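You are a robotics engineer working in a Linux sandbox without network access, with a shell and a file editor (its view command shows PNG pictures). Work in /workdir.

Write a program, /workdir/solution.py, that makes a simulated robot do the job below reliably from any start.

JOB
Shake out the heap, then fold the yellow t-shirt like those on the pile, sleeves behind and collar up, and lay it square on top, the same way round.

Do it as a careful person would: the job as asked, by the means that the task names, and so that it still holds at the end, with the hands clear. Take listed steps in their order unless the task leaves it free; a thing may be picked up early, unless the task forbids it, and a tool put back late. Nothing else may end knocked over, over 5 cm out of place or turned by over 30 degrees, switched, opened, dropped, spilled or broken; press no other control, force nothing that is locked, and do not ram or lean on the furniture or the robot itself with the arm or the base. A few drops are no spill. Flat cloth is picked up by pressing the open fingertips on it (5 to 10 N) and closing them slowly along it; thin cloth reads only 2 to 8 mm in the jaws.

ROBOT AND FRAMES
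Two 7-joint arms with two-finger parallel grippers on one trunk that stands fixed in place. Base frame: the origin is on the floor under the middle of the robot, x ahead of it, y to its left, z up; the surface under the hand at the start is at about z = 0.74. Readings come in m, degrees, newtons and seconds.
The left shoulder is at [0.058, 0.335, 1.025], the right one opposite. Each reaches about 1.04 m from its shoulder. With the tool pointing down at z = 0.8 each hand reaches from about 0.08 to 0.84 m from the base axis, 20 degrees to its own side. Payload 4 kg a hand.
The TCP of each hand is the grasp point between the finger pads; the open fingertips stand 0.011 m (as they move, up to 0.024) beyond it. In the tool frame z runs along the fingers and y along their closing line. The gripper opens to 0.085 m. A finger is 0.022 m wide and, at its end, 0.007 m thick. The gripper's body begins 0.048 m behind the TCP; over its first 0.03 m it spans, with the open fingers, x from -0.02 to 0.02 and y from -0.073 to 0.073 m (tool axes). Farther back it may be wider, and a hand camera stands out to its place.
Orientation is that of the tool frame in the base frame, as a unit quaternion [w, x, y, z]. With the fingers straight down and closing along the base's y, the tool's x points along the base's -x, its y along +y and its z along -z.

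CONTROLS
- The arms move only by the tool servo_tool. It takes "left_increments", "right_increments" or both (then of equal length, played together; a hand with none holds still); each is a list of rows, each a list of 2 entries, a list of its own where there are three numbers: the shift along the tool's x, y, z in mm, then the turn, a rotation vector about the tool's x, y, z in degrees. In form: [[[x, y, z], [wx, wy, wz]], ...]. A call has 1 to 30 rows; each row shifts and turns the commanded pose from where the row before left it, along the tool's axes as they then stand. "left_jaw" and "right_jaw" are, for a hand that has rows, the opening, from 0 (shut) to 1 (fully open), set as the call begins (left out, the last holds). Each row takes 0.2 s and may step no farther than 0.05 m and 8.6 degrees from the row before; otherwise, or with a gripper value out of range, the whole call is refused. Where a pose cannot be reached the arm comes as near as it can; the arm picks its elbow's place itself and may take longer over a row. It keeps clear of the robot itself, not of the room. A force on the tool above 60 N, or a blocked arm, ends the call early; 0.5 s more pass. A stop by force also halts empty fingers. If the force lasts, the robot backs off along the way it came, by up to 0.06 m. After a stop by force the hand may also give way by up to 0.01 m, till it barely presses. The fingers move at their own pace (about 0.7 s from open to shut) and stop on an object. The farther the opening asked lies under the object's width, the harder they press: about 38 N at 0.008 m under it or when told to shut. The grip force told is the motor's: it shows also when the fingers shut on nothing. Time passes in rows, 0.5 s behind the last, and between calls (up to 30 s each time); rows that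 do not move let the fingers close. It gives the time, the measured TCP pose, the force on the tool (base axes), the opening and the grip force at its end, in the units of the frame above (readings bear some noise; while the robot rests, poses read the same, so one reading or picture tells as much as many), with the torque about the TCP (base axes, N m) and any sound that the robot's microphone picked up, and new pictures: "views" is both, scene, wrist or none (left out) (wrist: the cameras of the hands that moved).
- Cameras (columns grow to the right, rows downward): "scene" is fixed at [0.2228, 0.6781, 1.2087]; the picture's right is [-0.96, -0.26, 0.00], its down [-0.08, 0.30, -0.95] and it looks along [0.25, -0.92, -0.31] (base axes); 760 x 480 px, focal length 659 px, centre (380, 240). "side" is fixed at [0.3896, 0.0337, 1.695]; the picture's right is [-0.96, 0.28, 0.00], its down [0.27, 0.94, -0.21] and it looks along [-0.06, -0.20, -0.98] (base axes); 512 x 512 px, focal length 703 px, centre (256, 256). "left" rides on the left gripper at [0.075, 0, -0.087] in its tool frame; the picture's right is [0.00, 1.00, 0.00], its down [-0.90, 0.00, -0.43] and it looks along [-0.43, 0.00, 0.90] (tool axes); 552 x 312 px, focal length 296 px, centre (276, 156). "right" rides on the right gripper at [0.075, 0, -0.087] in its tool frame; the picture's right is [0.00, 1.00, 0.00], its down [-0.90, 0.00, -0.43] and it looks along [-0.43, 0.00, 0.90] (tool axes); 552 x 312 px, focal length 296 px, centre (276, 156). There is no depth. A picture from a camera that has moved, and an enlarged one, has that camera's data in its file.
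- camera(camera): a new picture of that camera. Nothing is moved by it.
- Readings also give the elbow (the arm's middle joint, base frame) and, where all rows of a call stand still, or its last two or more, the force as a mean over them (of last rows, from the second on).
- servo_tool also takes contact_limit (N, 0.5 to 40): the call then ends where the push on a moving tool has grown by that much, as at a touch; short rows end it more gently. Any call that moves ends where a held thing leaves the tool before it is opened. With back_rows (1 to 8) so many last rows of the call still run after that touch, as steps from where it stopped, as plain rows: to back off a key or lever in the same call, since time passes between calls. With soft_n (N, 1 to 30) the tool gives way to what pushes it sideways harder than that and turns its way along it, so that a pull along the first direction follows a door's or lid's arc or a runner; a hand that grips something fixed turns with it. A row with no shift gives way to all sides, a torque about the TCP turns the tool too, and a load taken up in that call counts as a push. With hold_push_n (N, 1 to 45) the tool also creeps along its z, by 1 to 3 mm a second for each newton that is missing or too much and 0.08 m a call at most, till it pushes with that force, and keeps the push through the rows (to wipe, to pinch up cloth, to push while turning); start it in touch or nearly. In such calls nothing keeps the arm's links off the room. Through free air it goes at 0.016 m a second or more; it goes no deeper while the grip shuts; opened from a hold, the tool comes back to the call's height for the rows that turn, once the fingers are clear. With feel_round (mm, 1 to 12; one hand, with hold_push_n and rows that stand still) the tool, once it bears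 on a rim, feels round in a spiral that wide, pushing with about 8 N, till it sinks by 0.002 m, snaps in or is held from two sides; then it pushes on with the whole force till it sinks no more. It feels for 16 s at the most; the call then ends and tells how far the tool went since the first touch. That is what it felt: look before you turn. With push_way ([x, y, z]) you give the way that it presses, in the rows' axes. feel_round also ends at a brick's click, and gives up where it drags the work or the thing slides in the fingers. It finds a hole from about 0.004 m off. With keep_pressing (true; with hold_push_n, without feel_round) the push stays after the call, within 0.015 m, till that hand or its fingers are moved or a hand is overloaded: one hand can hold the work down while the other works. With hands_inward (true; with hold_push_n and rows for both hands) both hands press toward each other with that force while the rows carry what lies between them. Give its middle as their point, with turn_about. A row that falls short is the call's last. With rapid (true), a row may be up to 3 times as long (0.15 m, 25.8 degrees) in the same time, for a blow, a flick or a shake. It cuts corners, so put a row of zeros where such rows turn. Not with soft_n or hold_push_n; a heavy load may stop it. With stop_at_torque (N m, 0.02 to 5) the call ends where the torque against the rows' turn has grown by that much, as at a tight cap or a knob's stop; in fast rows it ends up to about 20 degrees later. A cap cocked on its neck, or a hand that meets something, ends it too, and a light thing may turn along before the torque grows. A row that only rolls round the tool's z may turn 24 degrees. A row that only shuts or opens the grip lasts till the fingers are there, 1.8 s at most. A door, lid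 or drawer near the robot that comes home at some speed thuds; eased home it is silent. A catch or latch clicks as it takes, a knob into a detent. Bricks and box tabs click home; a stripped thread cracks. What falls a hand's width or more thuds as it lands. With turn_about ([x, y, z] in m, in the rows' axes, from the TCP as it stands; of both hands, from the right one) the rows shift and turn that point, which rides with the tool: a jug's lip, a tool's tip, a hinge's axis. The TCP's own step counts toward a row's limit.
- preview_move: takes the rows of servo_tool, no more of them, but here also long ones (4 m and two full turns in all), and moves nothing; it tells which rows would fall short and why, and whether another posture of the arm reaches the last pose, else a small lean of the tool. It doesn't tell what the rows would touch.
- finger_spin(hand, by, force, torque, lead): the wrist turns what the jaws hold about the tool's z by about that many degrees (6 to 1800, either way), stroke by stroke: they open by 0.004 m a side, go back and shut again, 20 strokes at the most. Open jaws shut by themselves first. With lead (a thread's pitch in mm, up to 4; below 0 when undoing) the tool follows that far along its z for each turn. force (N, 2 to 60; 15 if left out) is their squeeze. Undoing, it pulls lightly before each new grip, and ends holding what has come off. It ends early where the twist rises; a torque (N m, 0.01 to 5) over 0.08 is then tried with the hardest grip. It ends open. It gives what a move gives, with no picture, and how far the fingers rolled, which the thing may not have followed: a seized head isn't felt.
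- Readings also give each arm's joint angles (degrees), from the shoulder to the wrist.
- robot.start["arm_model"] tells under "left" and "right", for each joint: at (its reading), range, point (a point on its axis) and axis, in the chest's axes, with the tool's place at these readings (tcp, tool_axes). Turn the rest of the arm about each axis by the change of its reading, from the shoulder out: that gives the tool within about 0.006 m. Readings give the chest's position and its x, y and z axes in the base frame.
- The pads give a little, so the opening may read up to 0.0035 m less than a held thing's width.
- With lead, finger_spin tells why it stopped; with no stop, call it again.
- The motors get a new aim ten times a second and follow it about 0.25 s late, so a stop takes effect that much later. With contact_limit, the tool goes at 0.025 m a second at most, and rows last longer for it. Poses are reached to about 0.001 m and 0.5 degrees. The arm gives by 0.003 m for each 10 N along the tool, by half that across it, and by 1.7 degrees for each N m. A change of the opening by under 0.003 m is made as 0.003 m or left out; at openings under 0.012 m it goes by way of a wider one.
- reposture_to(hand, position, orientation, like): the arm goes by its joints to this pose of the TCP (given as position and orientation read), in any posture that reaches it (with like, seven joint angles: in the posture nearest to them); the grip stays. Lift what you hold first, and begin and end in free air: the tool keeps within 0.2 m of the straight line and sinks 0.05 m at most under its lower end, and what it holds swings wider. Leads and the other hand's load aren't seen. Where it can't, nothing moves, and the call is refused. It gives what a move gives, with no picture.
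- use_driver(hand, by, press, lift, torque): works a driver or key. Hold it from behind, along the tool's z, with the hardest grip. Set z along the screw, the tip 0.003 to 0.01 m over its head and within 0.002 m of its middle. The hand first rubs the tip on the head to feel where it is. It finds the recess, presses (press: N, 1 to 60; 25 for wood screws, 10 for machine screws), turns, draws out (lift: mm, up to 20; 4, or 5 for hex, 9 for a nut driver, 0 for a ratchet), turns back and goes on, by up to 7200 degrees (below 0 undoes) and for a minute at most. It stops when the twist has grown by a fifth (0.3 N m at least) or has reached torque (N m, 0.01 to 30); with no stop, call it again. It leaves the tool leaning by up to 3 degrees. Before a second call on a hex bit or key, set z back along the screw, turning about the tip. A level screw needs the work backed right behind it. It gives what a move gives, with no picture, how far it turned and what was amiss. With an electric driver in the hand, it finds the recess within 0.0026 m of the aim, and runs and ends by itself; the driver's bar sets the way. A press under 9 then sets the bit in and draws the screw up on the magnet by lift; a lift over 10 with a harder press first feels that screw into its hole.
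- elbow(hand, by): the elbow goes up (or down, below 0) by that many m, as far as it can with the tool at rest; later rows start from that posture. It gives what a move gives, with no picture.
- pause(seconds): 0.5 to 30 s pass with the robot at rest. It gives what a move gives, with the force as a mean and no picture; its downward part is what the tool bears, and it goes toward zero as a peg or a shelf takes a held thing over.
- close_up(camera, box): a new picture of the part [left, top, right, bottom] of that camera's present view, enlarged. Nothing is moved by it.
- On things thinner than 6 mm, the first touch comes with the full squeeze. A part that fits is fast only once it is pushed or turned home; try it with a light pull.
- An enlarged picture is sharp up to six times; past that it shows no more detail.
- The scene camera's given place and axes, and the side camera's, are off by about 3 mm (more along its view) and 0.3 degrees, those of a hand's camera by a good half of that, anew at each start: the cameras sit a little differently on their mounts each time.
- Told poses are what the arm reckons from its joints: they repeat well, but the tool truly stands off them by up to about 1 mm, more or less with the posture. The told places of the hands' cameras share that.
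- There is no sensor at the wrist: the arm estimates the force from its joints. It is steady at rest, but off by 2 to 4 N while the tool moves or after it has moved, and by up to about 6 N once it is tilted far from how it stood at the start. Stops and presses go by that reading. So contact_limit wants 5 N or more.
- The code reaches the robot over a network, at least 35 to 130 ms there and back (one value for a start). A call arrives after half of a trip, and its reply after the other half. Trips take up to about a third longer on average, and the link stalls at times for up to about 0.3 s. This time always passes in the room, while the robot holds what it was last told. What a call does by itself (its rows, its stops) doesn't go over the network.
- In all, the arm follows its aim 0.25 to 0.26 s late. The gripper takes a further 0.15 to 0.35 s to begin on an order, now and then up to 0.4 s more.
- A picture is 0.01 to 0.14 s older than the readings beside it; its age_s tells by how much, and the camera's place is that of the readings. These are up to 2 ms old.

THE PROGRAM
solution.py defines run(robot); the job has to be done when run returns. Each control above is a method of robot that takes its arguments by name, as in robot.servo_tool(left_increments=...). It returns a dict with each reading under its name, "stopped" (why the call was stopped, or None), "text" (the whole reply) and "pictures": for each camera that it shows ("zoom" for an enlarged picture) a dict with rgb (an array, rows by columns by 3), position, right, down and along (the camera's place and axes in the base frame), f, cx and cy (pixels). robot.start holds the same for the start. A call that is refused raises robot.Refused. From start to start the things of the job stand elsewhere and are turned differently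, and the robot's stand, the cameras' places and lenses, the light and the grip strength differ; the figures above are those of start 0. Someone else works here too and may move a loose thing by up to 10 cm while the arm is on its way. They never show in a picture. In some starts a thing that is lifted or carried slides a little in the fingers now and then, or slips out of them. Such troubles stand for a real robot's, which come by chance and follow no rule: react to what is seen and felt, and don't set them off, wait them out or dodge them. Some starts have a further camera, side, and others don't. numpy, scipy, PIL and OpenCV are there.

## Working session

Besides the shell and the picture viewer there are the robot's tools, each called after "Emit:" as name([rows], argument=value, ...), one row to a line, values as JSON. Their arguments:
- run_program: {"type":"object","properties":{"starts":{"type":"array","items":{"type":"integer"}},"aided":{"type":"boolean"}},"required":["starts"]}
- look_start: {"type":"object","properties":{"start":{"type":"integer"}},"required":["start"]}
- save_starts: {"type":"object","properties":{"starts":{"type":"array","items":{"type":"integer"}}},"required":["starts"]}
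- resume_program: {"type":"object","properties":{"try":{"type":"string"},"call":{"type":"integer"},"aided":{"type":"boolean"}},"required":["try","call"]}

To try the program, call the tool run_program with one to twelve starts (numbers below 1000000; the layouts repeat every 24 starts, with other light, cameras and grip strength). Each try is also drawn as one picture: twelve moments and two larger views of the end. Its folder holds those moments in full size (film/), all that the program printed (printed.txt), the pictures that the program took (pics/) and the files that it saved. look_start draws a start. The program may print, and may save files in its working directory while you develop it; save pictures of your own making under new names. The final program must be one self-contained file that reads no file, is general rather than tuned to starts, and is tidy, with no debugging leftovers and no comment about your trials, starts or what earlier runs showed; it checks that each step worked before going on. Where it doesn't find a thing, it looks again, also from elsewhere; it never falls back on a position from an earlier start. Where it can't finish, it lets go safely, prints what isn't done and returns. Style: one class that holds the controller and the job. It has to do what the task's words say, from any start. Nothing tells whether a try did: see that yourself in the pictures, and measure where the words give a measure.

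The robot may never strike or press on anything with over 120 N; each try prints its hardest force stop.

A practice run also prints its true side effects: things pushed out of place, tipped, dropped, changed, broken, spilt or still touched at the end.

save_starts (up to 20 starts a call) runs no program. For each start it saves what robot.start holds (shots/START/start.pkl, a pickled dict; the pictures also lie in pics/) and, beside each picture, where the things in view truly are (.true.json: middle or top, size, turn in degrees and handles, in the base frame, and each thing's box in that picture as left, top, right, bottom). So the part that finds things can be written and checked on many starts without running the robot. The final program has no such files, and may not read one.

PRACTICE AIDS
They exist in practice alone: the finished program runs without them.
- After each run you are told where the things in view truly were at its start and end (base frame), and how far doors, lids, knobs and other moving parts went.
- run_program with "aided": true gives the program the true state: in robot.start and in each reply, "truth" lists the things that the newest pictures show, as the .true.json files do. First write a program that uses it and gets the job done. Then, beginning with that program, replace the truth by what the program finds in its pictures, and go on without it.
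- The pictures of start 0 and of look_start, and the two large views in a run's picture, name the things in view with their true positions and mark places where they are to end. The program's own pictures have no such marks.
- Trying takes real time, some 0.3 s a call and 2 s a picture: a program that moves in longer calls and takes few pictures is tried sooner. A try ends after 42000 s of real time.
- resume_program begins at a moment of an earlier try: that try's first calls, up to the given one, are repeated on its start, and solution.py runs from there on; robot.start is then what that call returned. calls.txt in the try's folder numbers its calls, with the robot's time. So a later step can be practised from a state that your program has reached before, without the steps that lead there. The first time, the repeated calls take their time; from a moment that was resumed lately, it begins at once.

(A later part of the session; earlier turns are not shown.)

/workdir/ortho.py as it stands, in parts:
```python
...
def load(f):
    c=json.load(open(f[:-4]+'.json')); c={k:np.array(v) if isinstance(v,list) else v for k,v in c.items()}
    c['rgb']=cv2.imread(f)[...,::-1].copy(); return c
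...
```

View /workdir/v/m1.png

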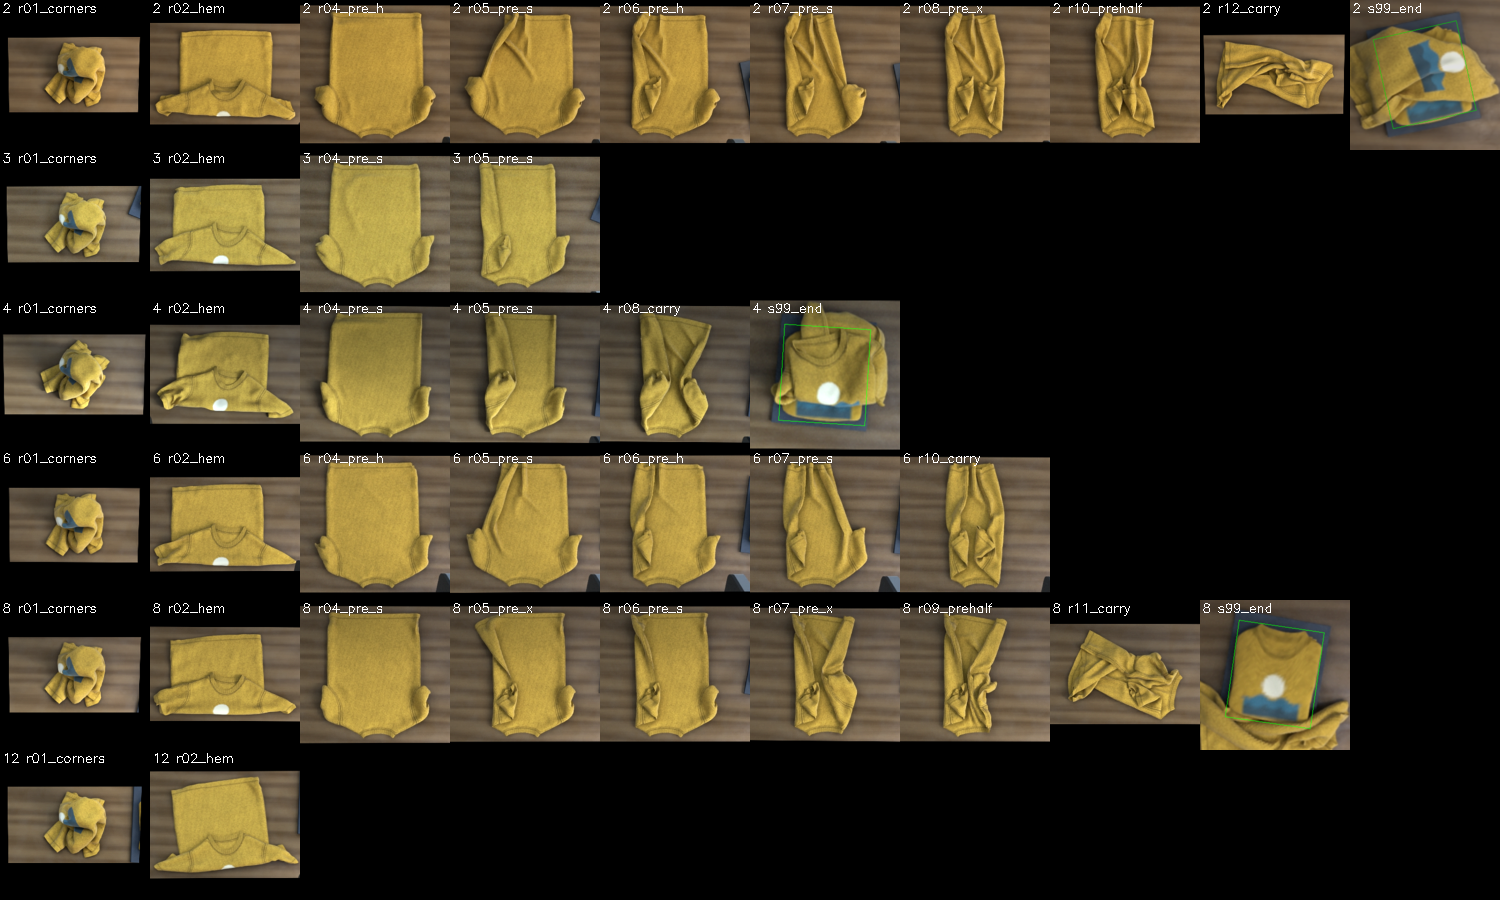

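View /workdir/v/m2.png

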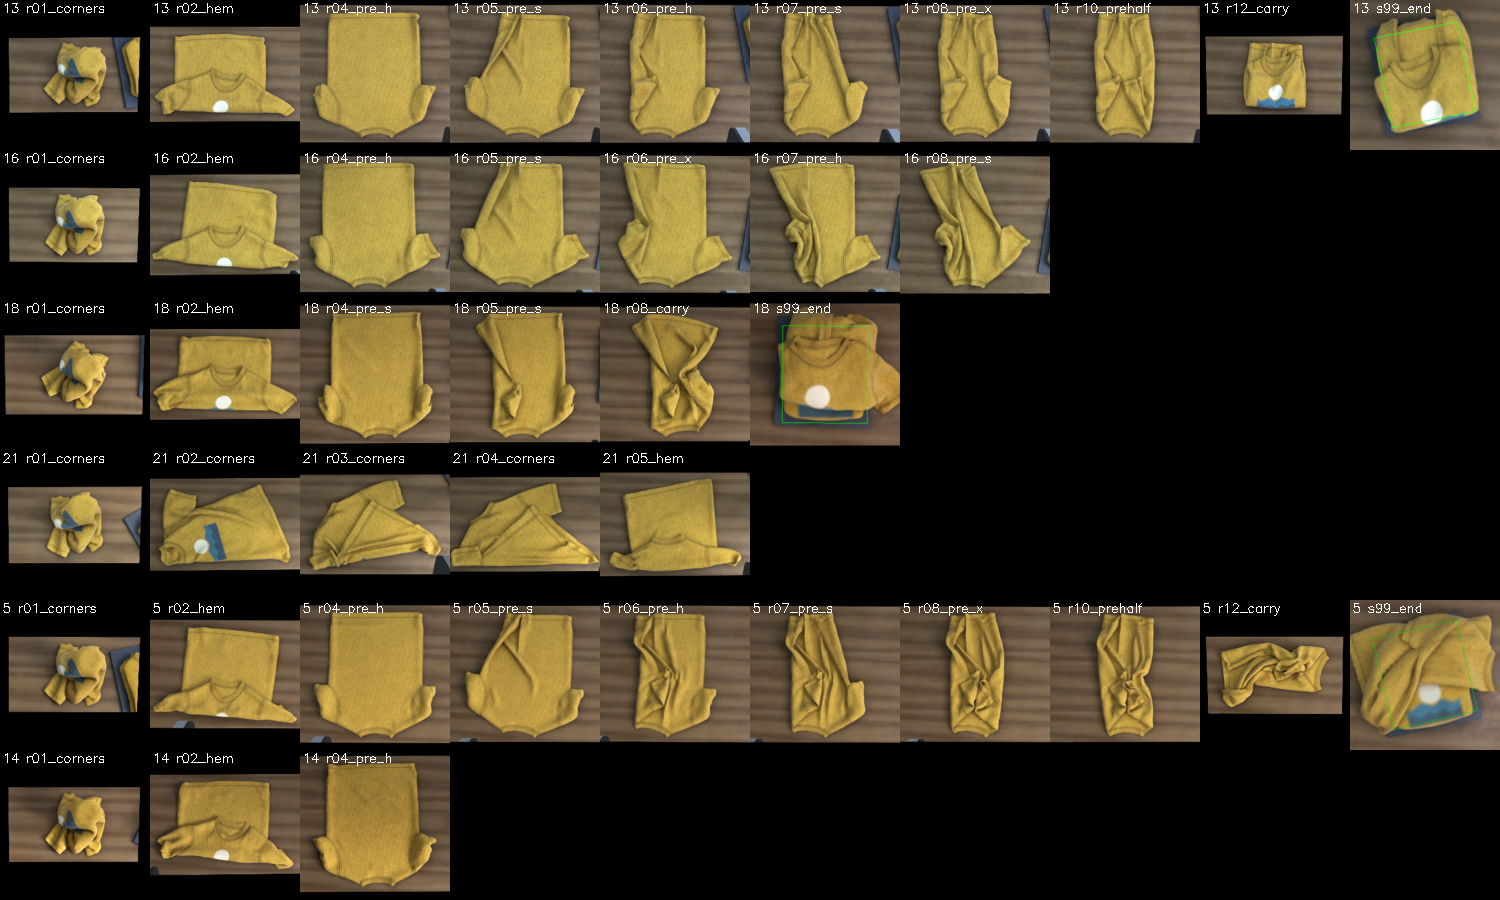

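```bash
cd /workdir && for s in 2 8; do grep -a -A22 'TRUTH prehalf' runs/010_start$s/log.txt | cut -c1-230 | grep -v TRUTH | head -14; echo; done; for s in 12 14 3 6; do grep -a -B3 -A12 Traceback runs/010_start$s/log.txt | grep -av TRUTH | cut -c1-200 | grep -v '\^\^\|~~' | tail -9; echo; done
```

```text
[ 2900 192.4] #89 servo_tool rows=9 {'rapid': True, 'left_jaw': 0.32941176470588235, 'right_jaw': 0.32941176470588235} | l 0.7298 0.1190 0.9058 F 0.6 0.4 -1.2 w 28.4 | r 0.4659 0.0132 0.9110 F -1.4 2.1 0.3 w 28.1 
[ 2921 194.0] #90 servo_tool rows=5 {} | l 0.7306 0.1183 0.7676 F 0.2 -0.1 1.3 w 28.4 | r 0.4656 0.0132 0.7714 F -3.3 3.7 -0.4 w 28.1 
[ 2952 195.2] #91 servo_tool rows=3 {'hold_push_n': 7.0} | l 0.7311 0.1182 0.7671 F -1.1 -0.5 6.3 w 28.7 | r 0.4662 0.0134 0.7678 F -2.9 2.3 5.8 w 28.4 
[ 3174 201.0] #92 servo_tool rows=2 {'hold_push_n': 7.0, 'left_jaw': 0.0, 'right_jaw': 0.0} | l 0.7318 0.1185 0.7678 F -0.9 0.7 7.7 w 3.2 | r 0.4661 0.0147 0.7681 F -2.5 2.1 7.0 w 3.5 
[ 3297 205.3] #93 servo_tool rows=15 {} | l 0.4407 0.2494 0.7819 F 0.4 -0.1 -0.6 w 3.2 | r 0.5392 -0.0210 0.7826 F -2.2 2.7 0.8 w 3.2 
[ 3315 206.8] #94 servo_tool rows=2 {'left_jaw': 0.2117647058823529, 'right_jaw': 0.2117647058823529} | l 0.4407 0.2494 0.7819 F 0.3 0.0 -0.7 w 18.0 | r 0.5392 -0.0210 0.7826 F -2.0 2.4 0.8 w 18.0 
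[ 3334 208.7] #95 servo_tool rows=6 {} | l 0.4049 0.2667 0.8715 F -0.3 0.1 -1.5 w 18.0 | r 0.5034 -0.0039 0.8731 F -1.5 1.8 -2.3 w 18.0 
[ 3339 211.9] #96 servo_tool rows=9 {'rapid': True, 'left_jaw': 1.0, 'right_jaw': 1.0} | l 0.3792 0.1156 1.3365 F 1.3 1.4 -2.4 w 85.3 | r 0.3601 -0.3845 1.0819 F -2.7 1.4 0.7 w 85.3 
[ 3340 212.7] #97 servo_tool rows=1 {'views': 'wrist'} | l 0.3792 0.1156 1.3365 F 1.3 1.5 -2.4 w 85.3 
[ 3341 212.7] NOTE R([0.507 0.104] 153.0 L0.140 W0.341)
[ 3347 217.1] #99 servo_tool rows=9 {'rapid': True, 'left_jaw': 0.3529411764705882, 'right_jaw': 0.3529411764705882} | l 0.5832 0.2355 0.9079 F -0.2 0.4 -0.8 w 30.4 | r 0.5160 -0.0719 0.9106 F -0.6 1.7 -0.9 w 29.9 
[ 3353 218.7] #100 servo_tool rows=5 {} | l 0.5819 0.2356 0.7673 F 0.0 -0.1 -0.6 w 30.4 | r 0.5154 -0.0731 0.7705 F -0.6 1.6 0.5 w 29.9 
[ 3364 219.9] #101 servo_tool rows=3 {'hold_push_n': 8.0} | l 0.5826 0.2353 0.7658 F -0.7 0.0 8.7 w 30.7 | r 0.5157 -0.0732 0.7669 F -0.8 0.4 5.0 w 30.4 
[ 3428 225.7] #102 servo_tool rows=2 {'hold_push_n': 8.0, 'left_jaw': 0.0, 'right_jaw': 0.0} | l 0.5825 0.2362 0.7667 F -1.8 0.8 7.3 w 3.2 | r 0.5157 -0.0706 0.7672 F -2.4 1.8 8.5 w 3.5 

[ 2349 157.6] #79 servo_tool rows=9 {'rapid': True, 'left_jaw': 0.32941176470588235, 'right_jaw': 0.32941176470588235} | l 0.7210 0.1639 0.9100 F 1.2 0.9 -0.3 w 28.1 | r 0.4185 0.0708 0.9054 F -1.3 -1.7 -0.1 w 28.4 
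[ 2373 159.9] #80 servo_tool rows=5 {} | l 0.7207 0.1646 0.7691 F 0.2 -1.6 2.9 w 28.1 | r 0.4188 0.0685 0.7679 F -0.9 -2.6 2.9 w 28.4 
[ 2397 161.2] #81 servo_tool rows=3 {'hold_push_n': 7.0} | l 0.7208 0.1645 0.7679 F 0.5 -1.3 6.2 w 28.4 | r 0.4185 0.0690 0.7674 F -1.2 -3.9 7.2 w 29.3 
[ 2526 167.0] #82 servo_tool rows=2 {'hold_push_n': 7.0, 'left_jaw': 0.0, 'right_jaw': 0.0} | l 0.7215 0.1653 0.7680 F -0.5 -0.2 7.3 w 4.1 | r 0.4183 0.0706 0.7673 F -4.3 -2.8 7.2 w 3.5 
[ 2612 171.1] #83 servo_tool rows=14 {} | l 0.5025 0.2900 0.7814 F 1.1 -0.5 1.1 w 3.2 | r 0.5760 -0.0183 0.7801 F -0.8 -0.9 -1.9 w 3.2 
[ 2658 172.5] #84 servo_tool rows=2 {'left_jaw': 0.2117647058823529, 'right_jaw': 0.2117647058823529} | l 0.5025 0.2897 0.7812 F 1.5 -0.2 1.0 w 18.0 | r 0.5760 -0.0183 0.7801 F -0.8 -1.0 -1.8 w 18.0 
[ 2703 174.3] #85 servo_tool rows=6 {} | l 0.4679 0.3104 0.8717 F 0.6 -0.7 0.3 w 18.0 | r 0.5416 0.0018 0.8702 F 1.0 -1.3 -1.5 w 18.0 
[ 2713 176.8] #86 servo_tool rows=8 {'rapid': True, 'left_jaw': 1.0, 'right_jaw': 1.0} | l 0.3750 0.1177 1.3367 F -0.2 -1.3 1.3 w 84.7 | r 0.3604 -0.3827 1.0828 F 0.8 -2.2 -0.1 w 85.3 
[ 2716 177.6] #87 servo_tool rows=1 {'views': 'wrist'} | l 0.3752 0.1178 1.3366 F -0.1 -1.3 1.2 w 84.7 
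[ 2717 177.6] NOTE R([0.536 0.139] 130.8 L0.270 W0.353)
[ 2723 180.8] #89 servo_tool rows=6 {'rapid': True, 'left_jaw': 0.47058823529411764, 'right_jaw': 0.47058823529411764} | l 0.6297 0.2618 0.9112 F -0.2 -0.5 1.9 w 40.3 | r 0.4350 0.0169 0.9106 F 0.6 -2.2 1.5 w 40.3 
[ 2756 183.1] #90 servo_tool rows=5 {} | l 0.6293 0.2632 0.7697 F 0.9 -0.5 0.6 w 40.3 | r 0.4334 0.0174 0.7700 F 0.7 -1.8 0.3 w 40.3 
[ 2800 184.3] #91 servo_tool rows=3 {'hold_push_n': 8.0} | l 0.6297 0.2629 0.7655 F -1.2 -1.2 6.3 w 40.9 | r 0.4335 0.0182 0.7653 F -1.4 -1.9 7.5 w 41.2 
[ 2912 187.0] #92 servo_tool rows=2 {'hold_push_n': 8.0, 'left_jaw': 0.0, 'right_jaw': 0.0} | l 0.6315 0.2620 0.7674 F 0.3 -2.8 8.1 w 3.5 | r 0.4343 0.0190 0.7673 F -0.5 -0.5 8.3 w 4.3 

  File "solution.py", line 922, in run
    d.work()
  File "solution.py", line 845, in work
    view, shirt = self.fold_side(view, shirt, side)
  File "solution.py", line 774, in fold_side
    edge = tip(beyond & (abs(along - shirt.local(edge)[0] + self.V["cuff"]) < 0.005), out, 0.003)
  File "solution.py", line 108, in tip
    end = mask & (MAP @ way > (MAP[mask] @ way).max() - depth)

  File "solution.py", line 922, in run
    d.work()
  File "solution.py", line 845, in work
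    view, shirt = self.fold_side(view, shirt, side)
  File "solution.py", line 774, in fold_side
    edge = tip(beyond & (abs(along - shirt.local(edge)[0] + self.V["cuff"]) < 0.005), out, 0.003)
  File "solution.py", line 108, in tip
    end = mask & (MAP @ way > (MAP[mask] @ way).max() - depth)

[ 1782 117.9] Traceback (most recent call last):
  File "solution.py", line 922, in run
    d.work()
  File "solution.py", line 845, in work
    view, shirt = self.fold_side(view, shirt, side)
  File "solution.py", line 782, in fold_side
    self.turn_over({self.nearest_hand(edge, goal): (edge, goal)}, bite, landing=0.016 if part == "s" else 0.012)
  File "solution.py", line 758, in turn_over
    self.lead([({hand: starts[hand] + (ends[hand] - starts[hand]) * (1 - np.cos(angle)) / 2 for hand in moves},

[ 2313 153.8] Traceback (most recent call last):
  File "solution.py", line 922, in run
    d.work()
  File "solution.py", line 853, in work
    self.stack(view, folded)
  File "solution.py", line 820, in stack
    self.pinch(points, way, bite, on_pile(half), 0.01, self.V["carry_push"])
  File "solution.py", line 362, in pinch
    self.twist, tilts = self.plan_grips(points, closing, goals)
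```

```bash
cd /workdir && ls runs/010_start13/pics | grep png | tr '\n' ' '; python3 - <<'E'
import cv2,numpy as np,glob
r='runs/010_start13/pics/'
z=sorted(glob.glob(r+'*zoom.png'))
ims=[cv2.resize(cv2.imread(f),(700,396)) for f in z[-4:]]
cv2.imwrite('v/m.png',np.vstack([np.hstack(ims[:2]),np.hstack(ims[2:])]))
E
```

```text
000_left.png 000_right.png 000_scene.png 000_side.png 005_left.png 005_right.png 007_right.png 010_left.png 011_zoom.png 030_left.png 031_zoom.png 049_left.png 050_zoom.png 062_left.png 063_zoom.png 075_left.png 076_zoom.png 087_left.png 088_zoom.png 100_left.png 101_zoom.png 111_left.png 112_zoom.png 123_left.png 124_zoom.png 131_scene.png 133_scene.png 137_right.png 138_zoom.png 139_scene.png 
```

View /workdir/v/m.png

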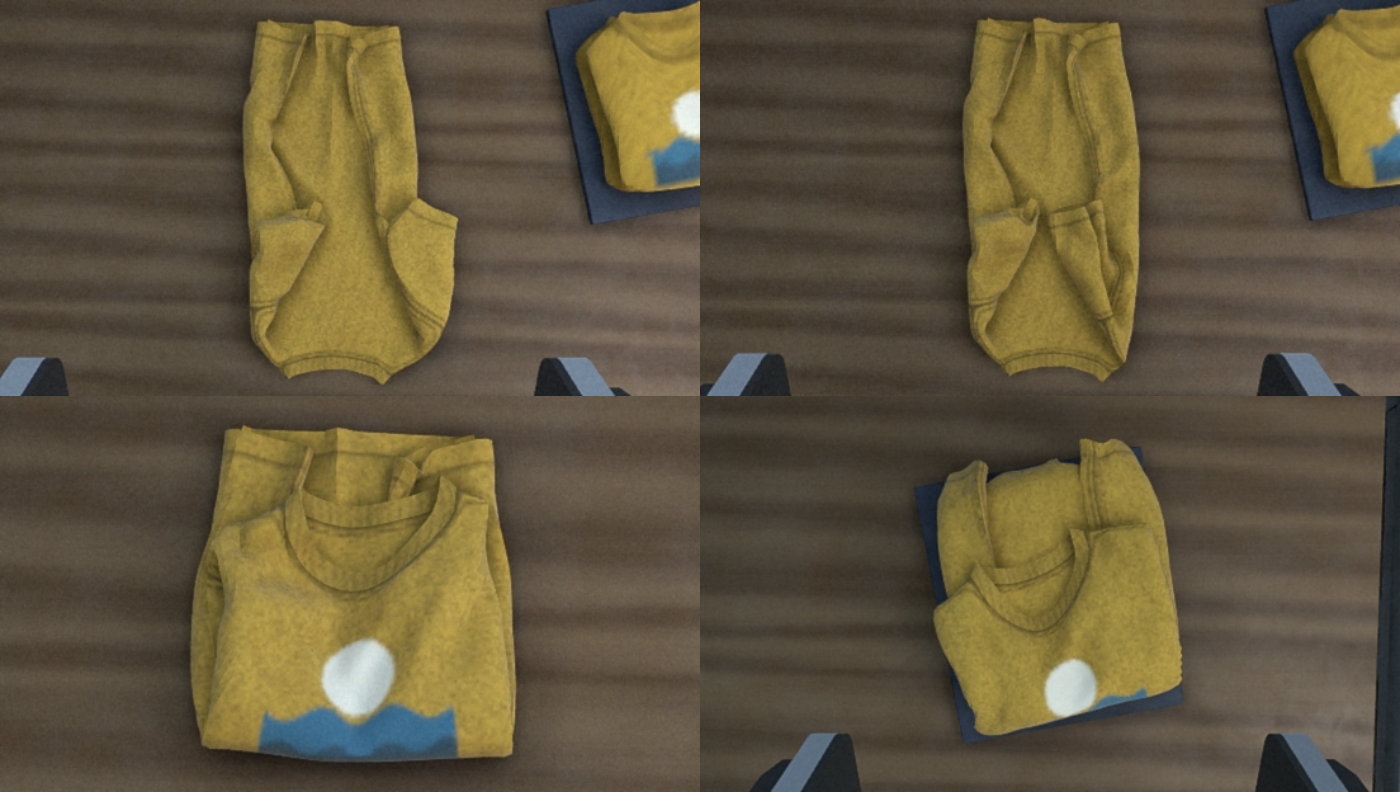

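```bash
cd /workdir && for s in 2 3 4 6 8 12 13 16 18 21 5 14; do grep -a NOTE runs/010_start$s/log.txt | sed -n 2p | cut -c15-; done; grep -a "NOTE flat" runs/010_start*/log.txt | cut -c10-150; grep -a "setback\|reach\|short" runs/010_start*/log.txt | cut -c10-330 | head -12; cat kin.py
```

```text
NOTE 0.312 0.884 -0.532 0.534 R([ 0.489 -0.302] 12.8 L0.183 W0.170) 0.79 0.077
NOTE 0.312 0.882 -0.534 0.534 R([ 0.633 -0.269] -20.5 L0.187 W0.173) 0.782 0.12
NOTE 0.362 0.934 -0.478 0.582 R([ 0.562 -0.267] -3.5 L0.192 W0.172) 0.79 0.1
NOTE 0.21 0.788 -0.536 0.536 R([ 0.45  -0.297] -5.6 L0.193 W0.169) 0.79 0.072
NOTE 0.312 0.884 -0.456 0.532 R([ 0.58  -0.258] -8.3 L0.195 W0.172) 0.781 0.116
NOTE 0.262 0.834 -0.482 0.58 R([ 0.539 -0.252] -0.9 L0.184 W0.170) 0.79 0.109
NOTE 0.212 0.786 -0.586 0.484 R([ 0.559 -0.281] 11.4 L0.183 W0.169) 0.79 0.095
NOTE 0.36 0.936 -0.584 0.482 R([ 0.558 -0.315] -8.2 L0.183 W0.171) 0.79 0.057
NOTE 0.312 0.884 -0.532 0.536 R([ 0.565 -0.261] -0.2 L0.194 W0.170) 0.79 0.099
NOTE 0.214 0.786 -0.532 0.534 R([ 0.514 -0.289] 31.0 L0.184 W0.172) 0.79 0.107
NOTE 0.36 0.936 -0.782 0.286 R([ 0.626 -0.518] 13.2 L0.185 W0.171) 0.788 0.0
NOTE 0.41 0.966 -0.238 0.824 R([0.651 0.029] -25.5 L0.205 W0.171) 0.783 0.426
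start12/log.txt:[  711  59.5] NOTE flat? R([0.444 0.091] -171.4 L0.291 W0.280) 0.005 0.173 0.219 [0.184 0.227] [0.219 0.227]
start12/log.txt:[ 1086  85.0] NOTE flat? R([0.494 0.092] -179.6 L0.388 W0.282) 0.007 -0.071 0.073 [0.159 0.167] [0.18 0.19]
start13/log.txt:[  752  60.7] NOTE flat? R([0.388 0.146] 179.6 L0.254 W0.281) 0.003 -0.173 0.231 [0.183 0.199] [0.235 0.199]
start13/log.txt:[ 1080  86.7] NOTE flat? R([0.443 0.085] -179.4 L0.391 W0.282) 0.006 -0.051 0.071 [0.153 0.161] [0.19  0.188]
start14/log.txt:[  772  62.9] NOTE flat? R([0.576 0.468] -178.9 L0.276 W0.282) 0.005 0.155 0.211 [0.18 0.2 ] [0.213 0.207]
start14/log.txt:[ 1276  95.2] NOTE flat? R([0.644 0.423] -178.6 L0.384 W0.284) 0.007 -0.061 0.075 [0.15 0.16] [0.194 0.19 ]
start16/log.txt:[  729  56.4] NOTE flat? R([0.533 0.063] 172.7 L0.260 W0.278) 0.004 -0.22 0.109 [0.23  0.161] [0.23 0.22]
start16/log.txt:[ 1109  83.7] NOTE flat? R([0.592 0.055] 179.9 L0.388 W0.282) 0.006 -0.064 0.07 [0.164 0.158] [0.224 0.181]
start18/log.txt:[  902  60.9] NOTE flat? R([0.476 0.121] 177.7 L0.240 W0.286) 0.007 -0.204 0.192 [0.22  0.224] [0.222 0.224]
start18/log.txt:[ 1467  94.5] NOTE flat? R([0.539 0.098] -178.8 L0.389 W0.280) 0.006 -0.06 0.072 [0.143 0.165] [0.169 0.186]
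start2/log.txt:[  737  60.9] NOTE flat? R([0.497 0.095] -179.9 L0.278 W0.288) 0.007 -0.185 0.217 [0.201 0.209] [0.217 0.217]
start2/log.txt:[ 1114  89.6] NOTE flat? R([0.543 0.08 ] 179.2 L0.391 W0.283) 0.011 -0.059 0.075 [0.16  0.154] [0.187 0.183]
start21/log.txt:[ 2622 161.8] NOTE flat? R([0.377 0.085] -168.7 L0.285 W0.276) 0.009 0.049 0.165 [0.143 0.194] [0.18  0.223]
start21/log.txt:[ 3138 189.5] NOTE flat? R([0.447 0.103] -179.9 L0.386 W0.283) 0.009 -0.08 0.046 [0.144 0.176] [0.176 0.194]
start3/log.txt:[  718  60.0] NOTE flat? R([0.487 0.16 ] -176.8 L0.258 W0.279) 0.005 0.023 0.229 [0.16 0.2 ] [0.229 0.204]
start3/log.txt:[ 1143  87.8] NOTE flat? R([0.54  0.129] 179.3 L0.380 W0.274) 0.006 -0.053 0.079 [0.161 0.151] [0.184 0.184]
start4/log.txt:[  900  59.3] NOTE flat? R([0.526 0.141] -179.8 L0.269 W0.278) 0.007 0.133 0.209 [0.171 0.201] [0.211 0.213]
start4/log.txt:[ 1236  85.7] NOTE flat? R([0.592 0.095] -178.4 L0.390 W0.282) 0.019 -0.07 0.056 [0.15  0.163] [0.158 0.184]
start5/log.txt:[  644  56.9] NOTE flat? R([0.545 0.028] 174.0 L0.280 W0.288) 0.003 -0.226 0.214 [0.176 0.184] [0.222 0.226]
start5/log.txt:[ 1016  83.0] NOTE flat? R([ 0.591 -0.01 ] -179.0 L0.391 W0.290) 0.009 -0.075 0.061 [0.154 0.173] [0.179 0.199]
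start6/log.txt:[  716  58.1] NOTE flat? R([0.397 0.111] -177.5 L0.257 W0.283) 0.005 -0.06 0.21 [0.166 0.2  ] [0.225 0.2  ]
start6/log.txt:[ 1062  83.5] NOTE flat? R([0.438 0.076] -179.7 L0.388 W0.282) 0.005 -0.049 0.081 [0.165 0.147] [0.186 0.172]
start8/log.txt:[  741  58.5] NOTE flat? R([0.488 0.146] -175.8 L0.260 W0.286) 0.008 0.019 0.226 [0.181 0.204] [0.23  0.209]
start8/log.txt:[ 1110  86.9] NOTE flat? R([0.543 0.121] -179.9 L0.386 W0.284) 0.011 -0.046 0.084 [0.169 0.147] [0.179 0.163]
start16/log.txt:[ 2419 154.4] #75 servo_tool rows=6 {} | r 0.7637 0.0349 0.8332 F -0.3 -0.2 -0.7 w 18.1 {'right hand out of reach, approached as far as the arm can': 'row 6 (row 6: joint 4 at its end (1 is at the shoulder); short by 0.024 m and 0.0 degrees)'}
start18/log.txt:[ 2788 158.8] #68 servo_tool rows=6 {} | l 0.6433 -0.1848 0.8257 F 0.5 0.4 -0.9 w 18.4 | r 0.6499 -0.3333 0.8277 F 1.0 -0.2 0.0 w 18.4 {'left hand out of reach, approached as far as the arm can': 'row 3 (row 3: joint 4 at its end (1 is at the shoulder); short by 0.008 m and 0.0 degrees)'}
start2/log.txt:[ 2278 144.7] #65 servo_tool rows=6 {} | r 0.7198 0.0557 0.8480 F -0.9 2.9 -1.5 w 18.3 {'right hand out of reach, approached as far as the arm can': 'row 6 (row 6: joint 4 at its end (1 is at the shoulder); short by 0.012 m and 0.0 degrees)'}
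start4/log.txt:[ 2671 152.8] #67 servo_tool rows=6 {} | l 0.6443 -0.1962 0.8249 F -0.6 2.1 1.7 w 18.5 | r 0.6452 -0.3476 0.8276 F 1.5 -0.5 0.5 w 17.5 {'left hand out of reach, approached as far as the arm can': 'row 3 (row 3: joint 4 at its end (1 is at the shoulder); short by 0.011 m and 0.0 degrees)'}
import numpy as np, pickle
from scipy.spatial.transform import Rotation as Rot
from scipy.optimize import least_squares
from base import tool
S=pickle.load(open('shots/0/start.pkl','rb')); M=S['arm_model']; CH=np.array(S['chest position'])
def rod(a,t):
    K=np.array([[0,-a[2],a[1]],[a[2],0,-a[0]],[-a[1],a[0],0]]); return np.eye(3)+np.sin(t)*K+(1-np.cos(t))*K@K
def fk(h,q,pts=False):
    m=M[h]; R=np.eye(3); t=np.zeros(3); P=[]
    for i in range(7):
        a=np.array(m['axis'][i]); a/=np.linalg.norm(a); p=np.array(m['point'][i])
        P.append(R@p+t+CH)
        Ri=rod(a,np.radians(q[i]-m['at'][i])); t=t+R@(p-Ri@p); R=R@Ri
    out=(R@np.array(m['tcp'])+t+CH, R@np.array(m['tool_axes']).T)
    return out+(np.array(P),) if pts else out
def ik(h,p,R,q0=None):
    m=M[h]; q0=np.array(m['at'] if q0 is None else q0); lo,hi=np.array(m['range']).T
    Rm=R.as_matrix()
    def f(q):
        a,B=fk(h,q); return np.r_[(a-p)*100, (B-Rm).ravel()*20,(q-q0)*0.001]
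    r=least_squares(f,np.clip(q0,lo+1,hi-1),bounds=(lo,hi))
    a,B=fk(h,r.x)
    return r.x,np.linalg.norm(a-p),np.degrees(Rot.from_matrix(B.T@Rm).magnitude())
if __name__=='__main__':
    for z in [0.76,0.9,1.0,1.1,1.2,1.3]:
        print('z',z)
        for y in [-0.3,-0.1,0.1,0.3,0.5]:
            row=[]
            for x in [0.25,0.35,0.45,0.55,0.65,0.75,0.85]:
                q,e,a=ik('left',np.array([x,y,z]),tool(90))
                row.append(f"{'ok ' if e<0.002 and a<0.5 else 'NO '}{q[5]:4.0f}/{q[6]:4.0f}")
            print(y,' | '.join(row))
```

```bash
cd /workdir && python3 - <<'E'
import cv2,numpy as np
ims=[cv2.imread(f'runs/010_start{s}/pics/005_{h}.png') for s in (14,5) for h in ('left','right')]
cv2.imwrite('v/m.png',np.vstack([np.hstack(ims[:2]),np.hstack(ims[2:])]))
import json,glob
for s in range(24):
    t=json.load(open(glob.glob(f'shots/{s}/pics/*scene.true.json')[0]))
    t=t if isinstance(t,list) else t['things'] if 'things' in t else t
    p=[x for x in t if x['name'].startswith('folded')]
    h=[x for x in t if x['name']=='yellow t-shirt']
    print(s,p[0]['middle'][:2] if p else None,(p[0].get('turn') or p[0].get('turned')) if p else None,h[0]['middle'][:2] if h else None,end=' | ')
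E
```

```text
Traceback (most recent call last):
  File "<stdin>", line 10, in <module>
KeyError: 'middle'
```

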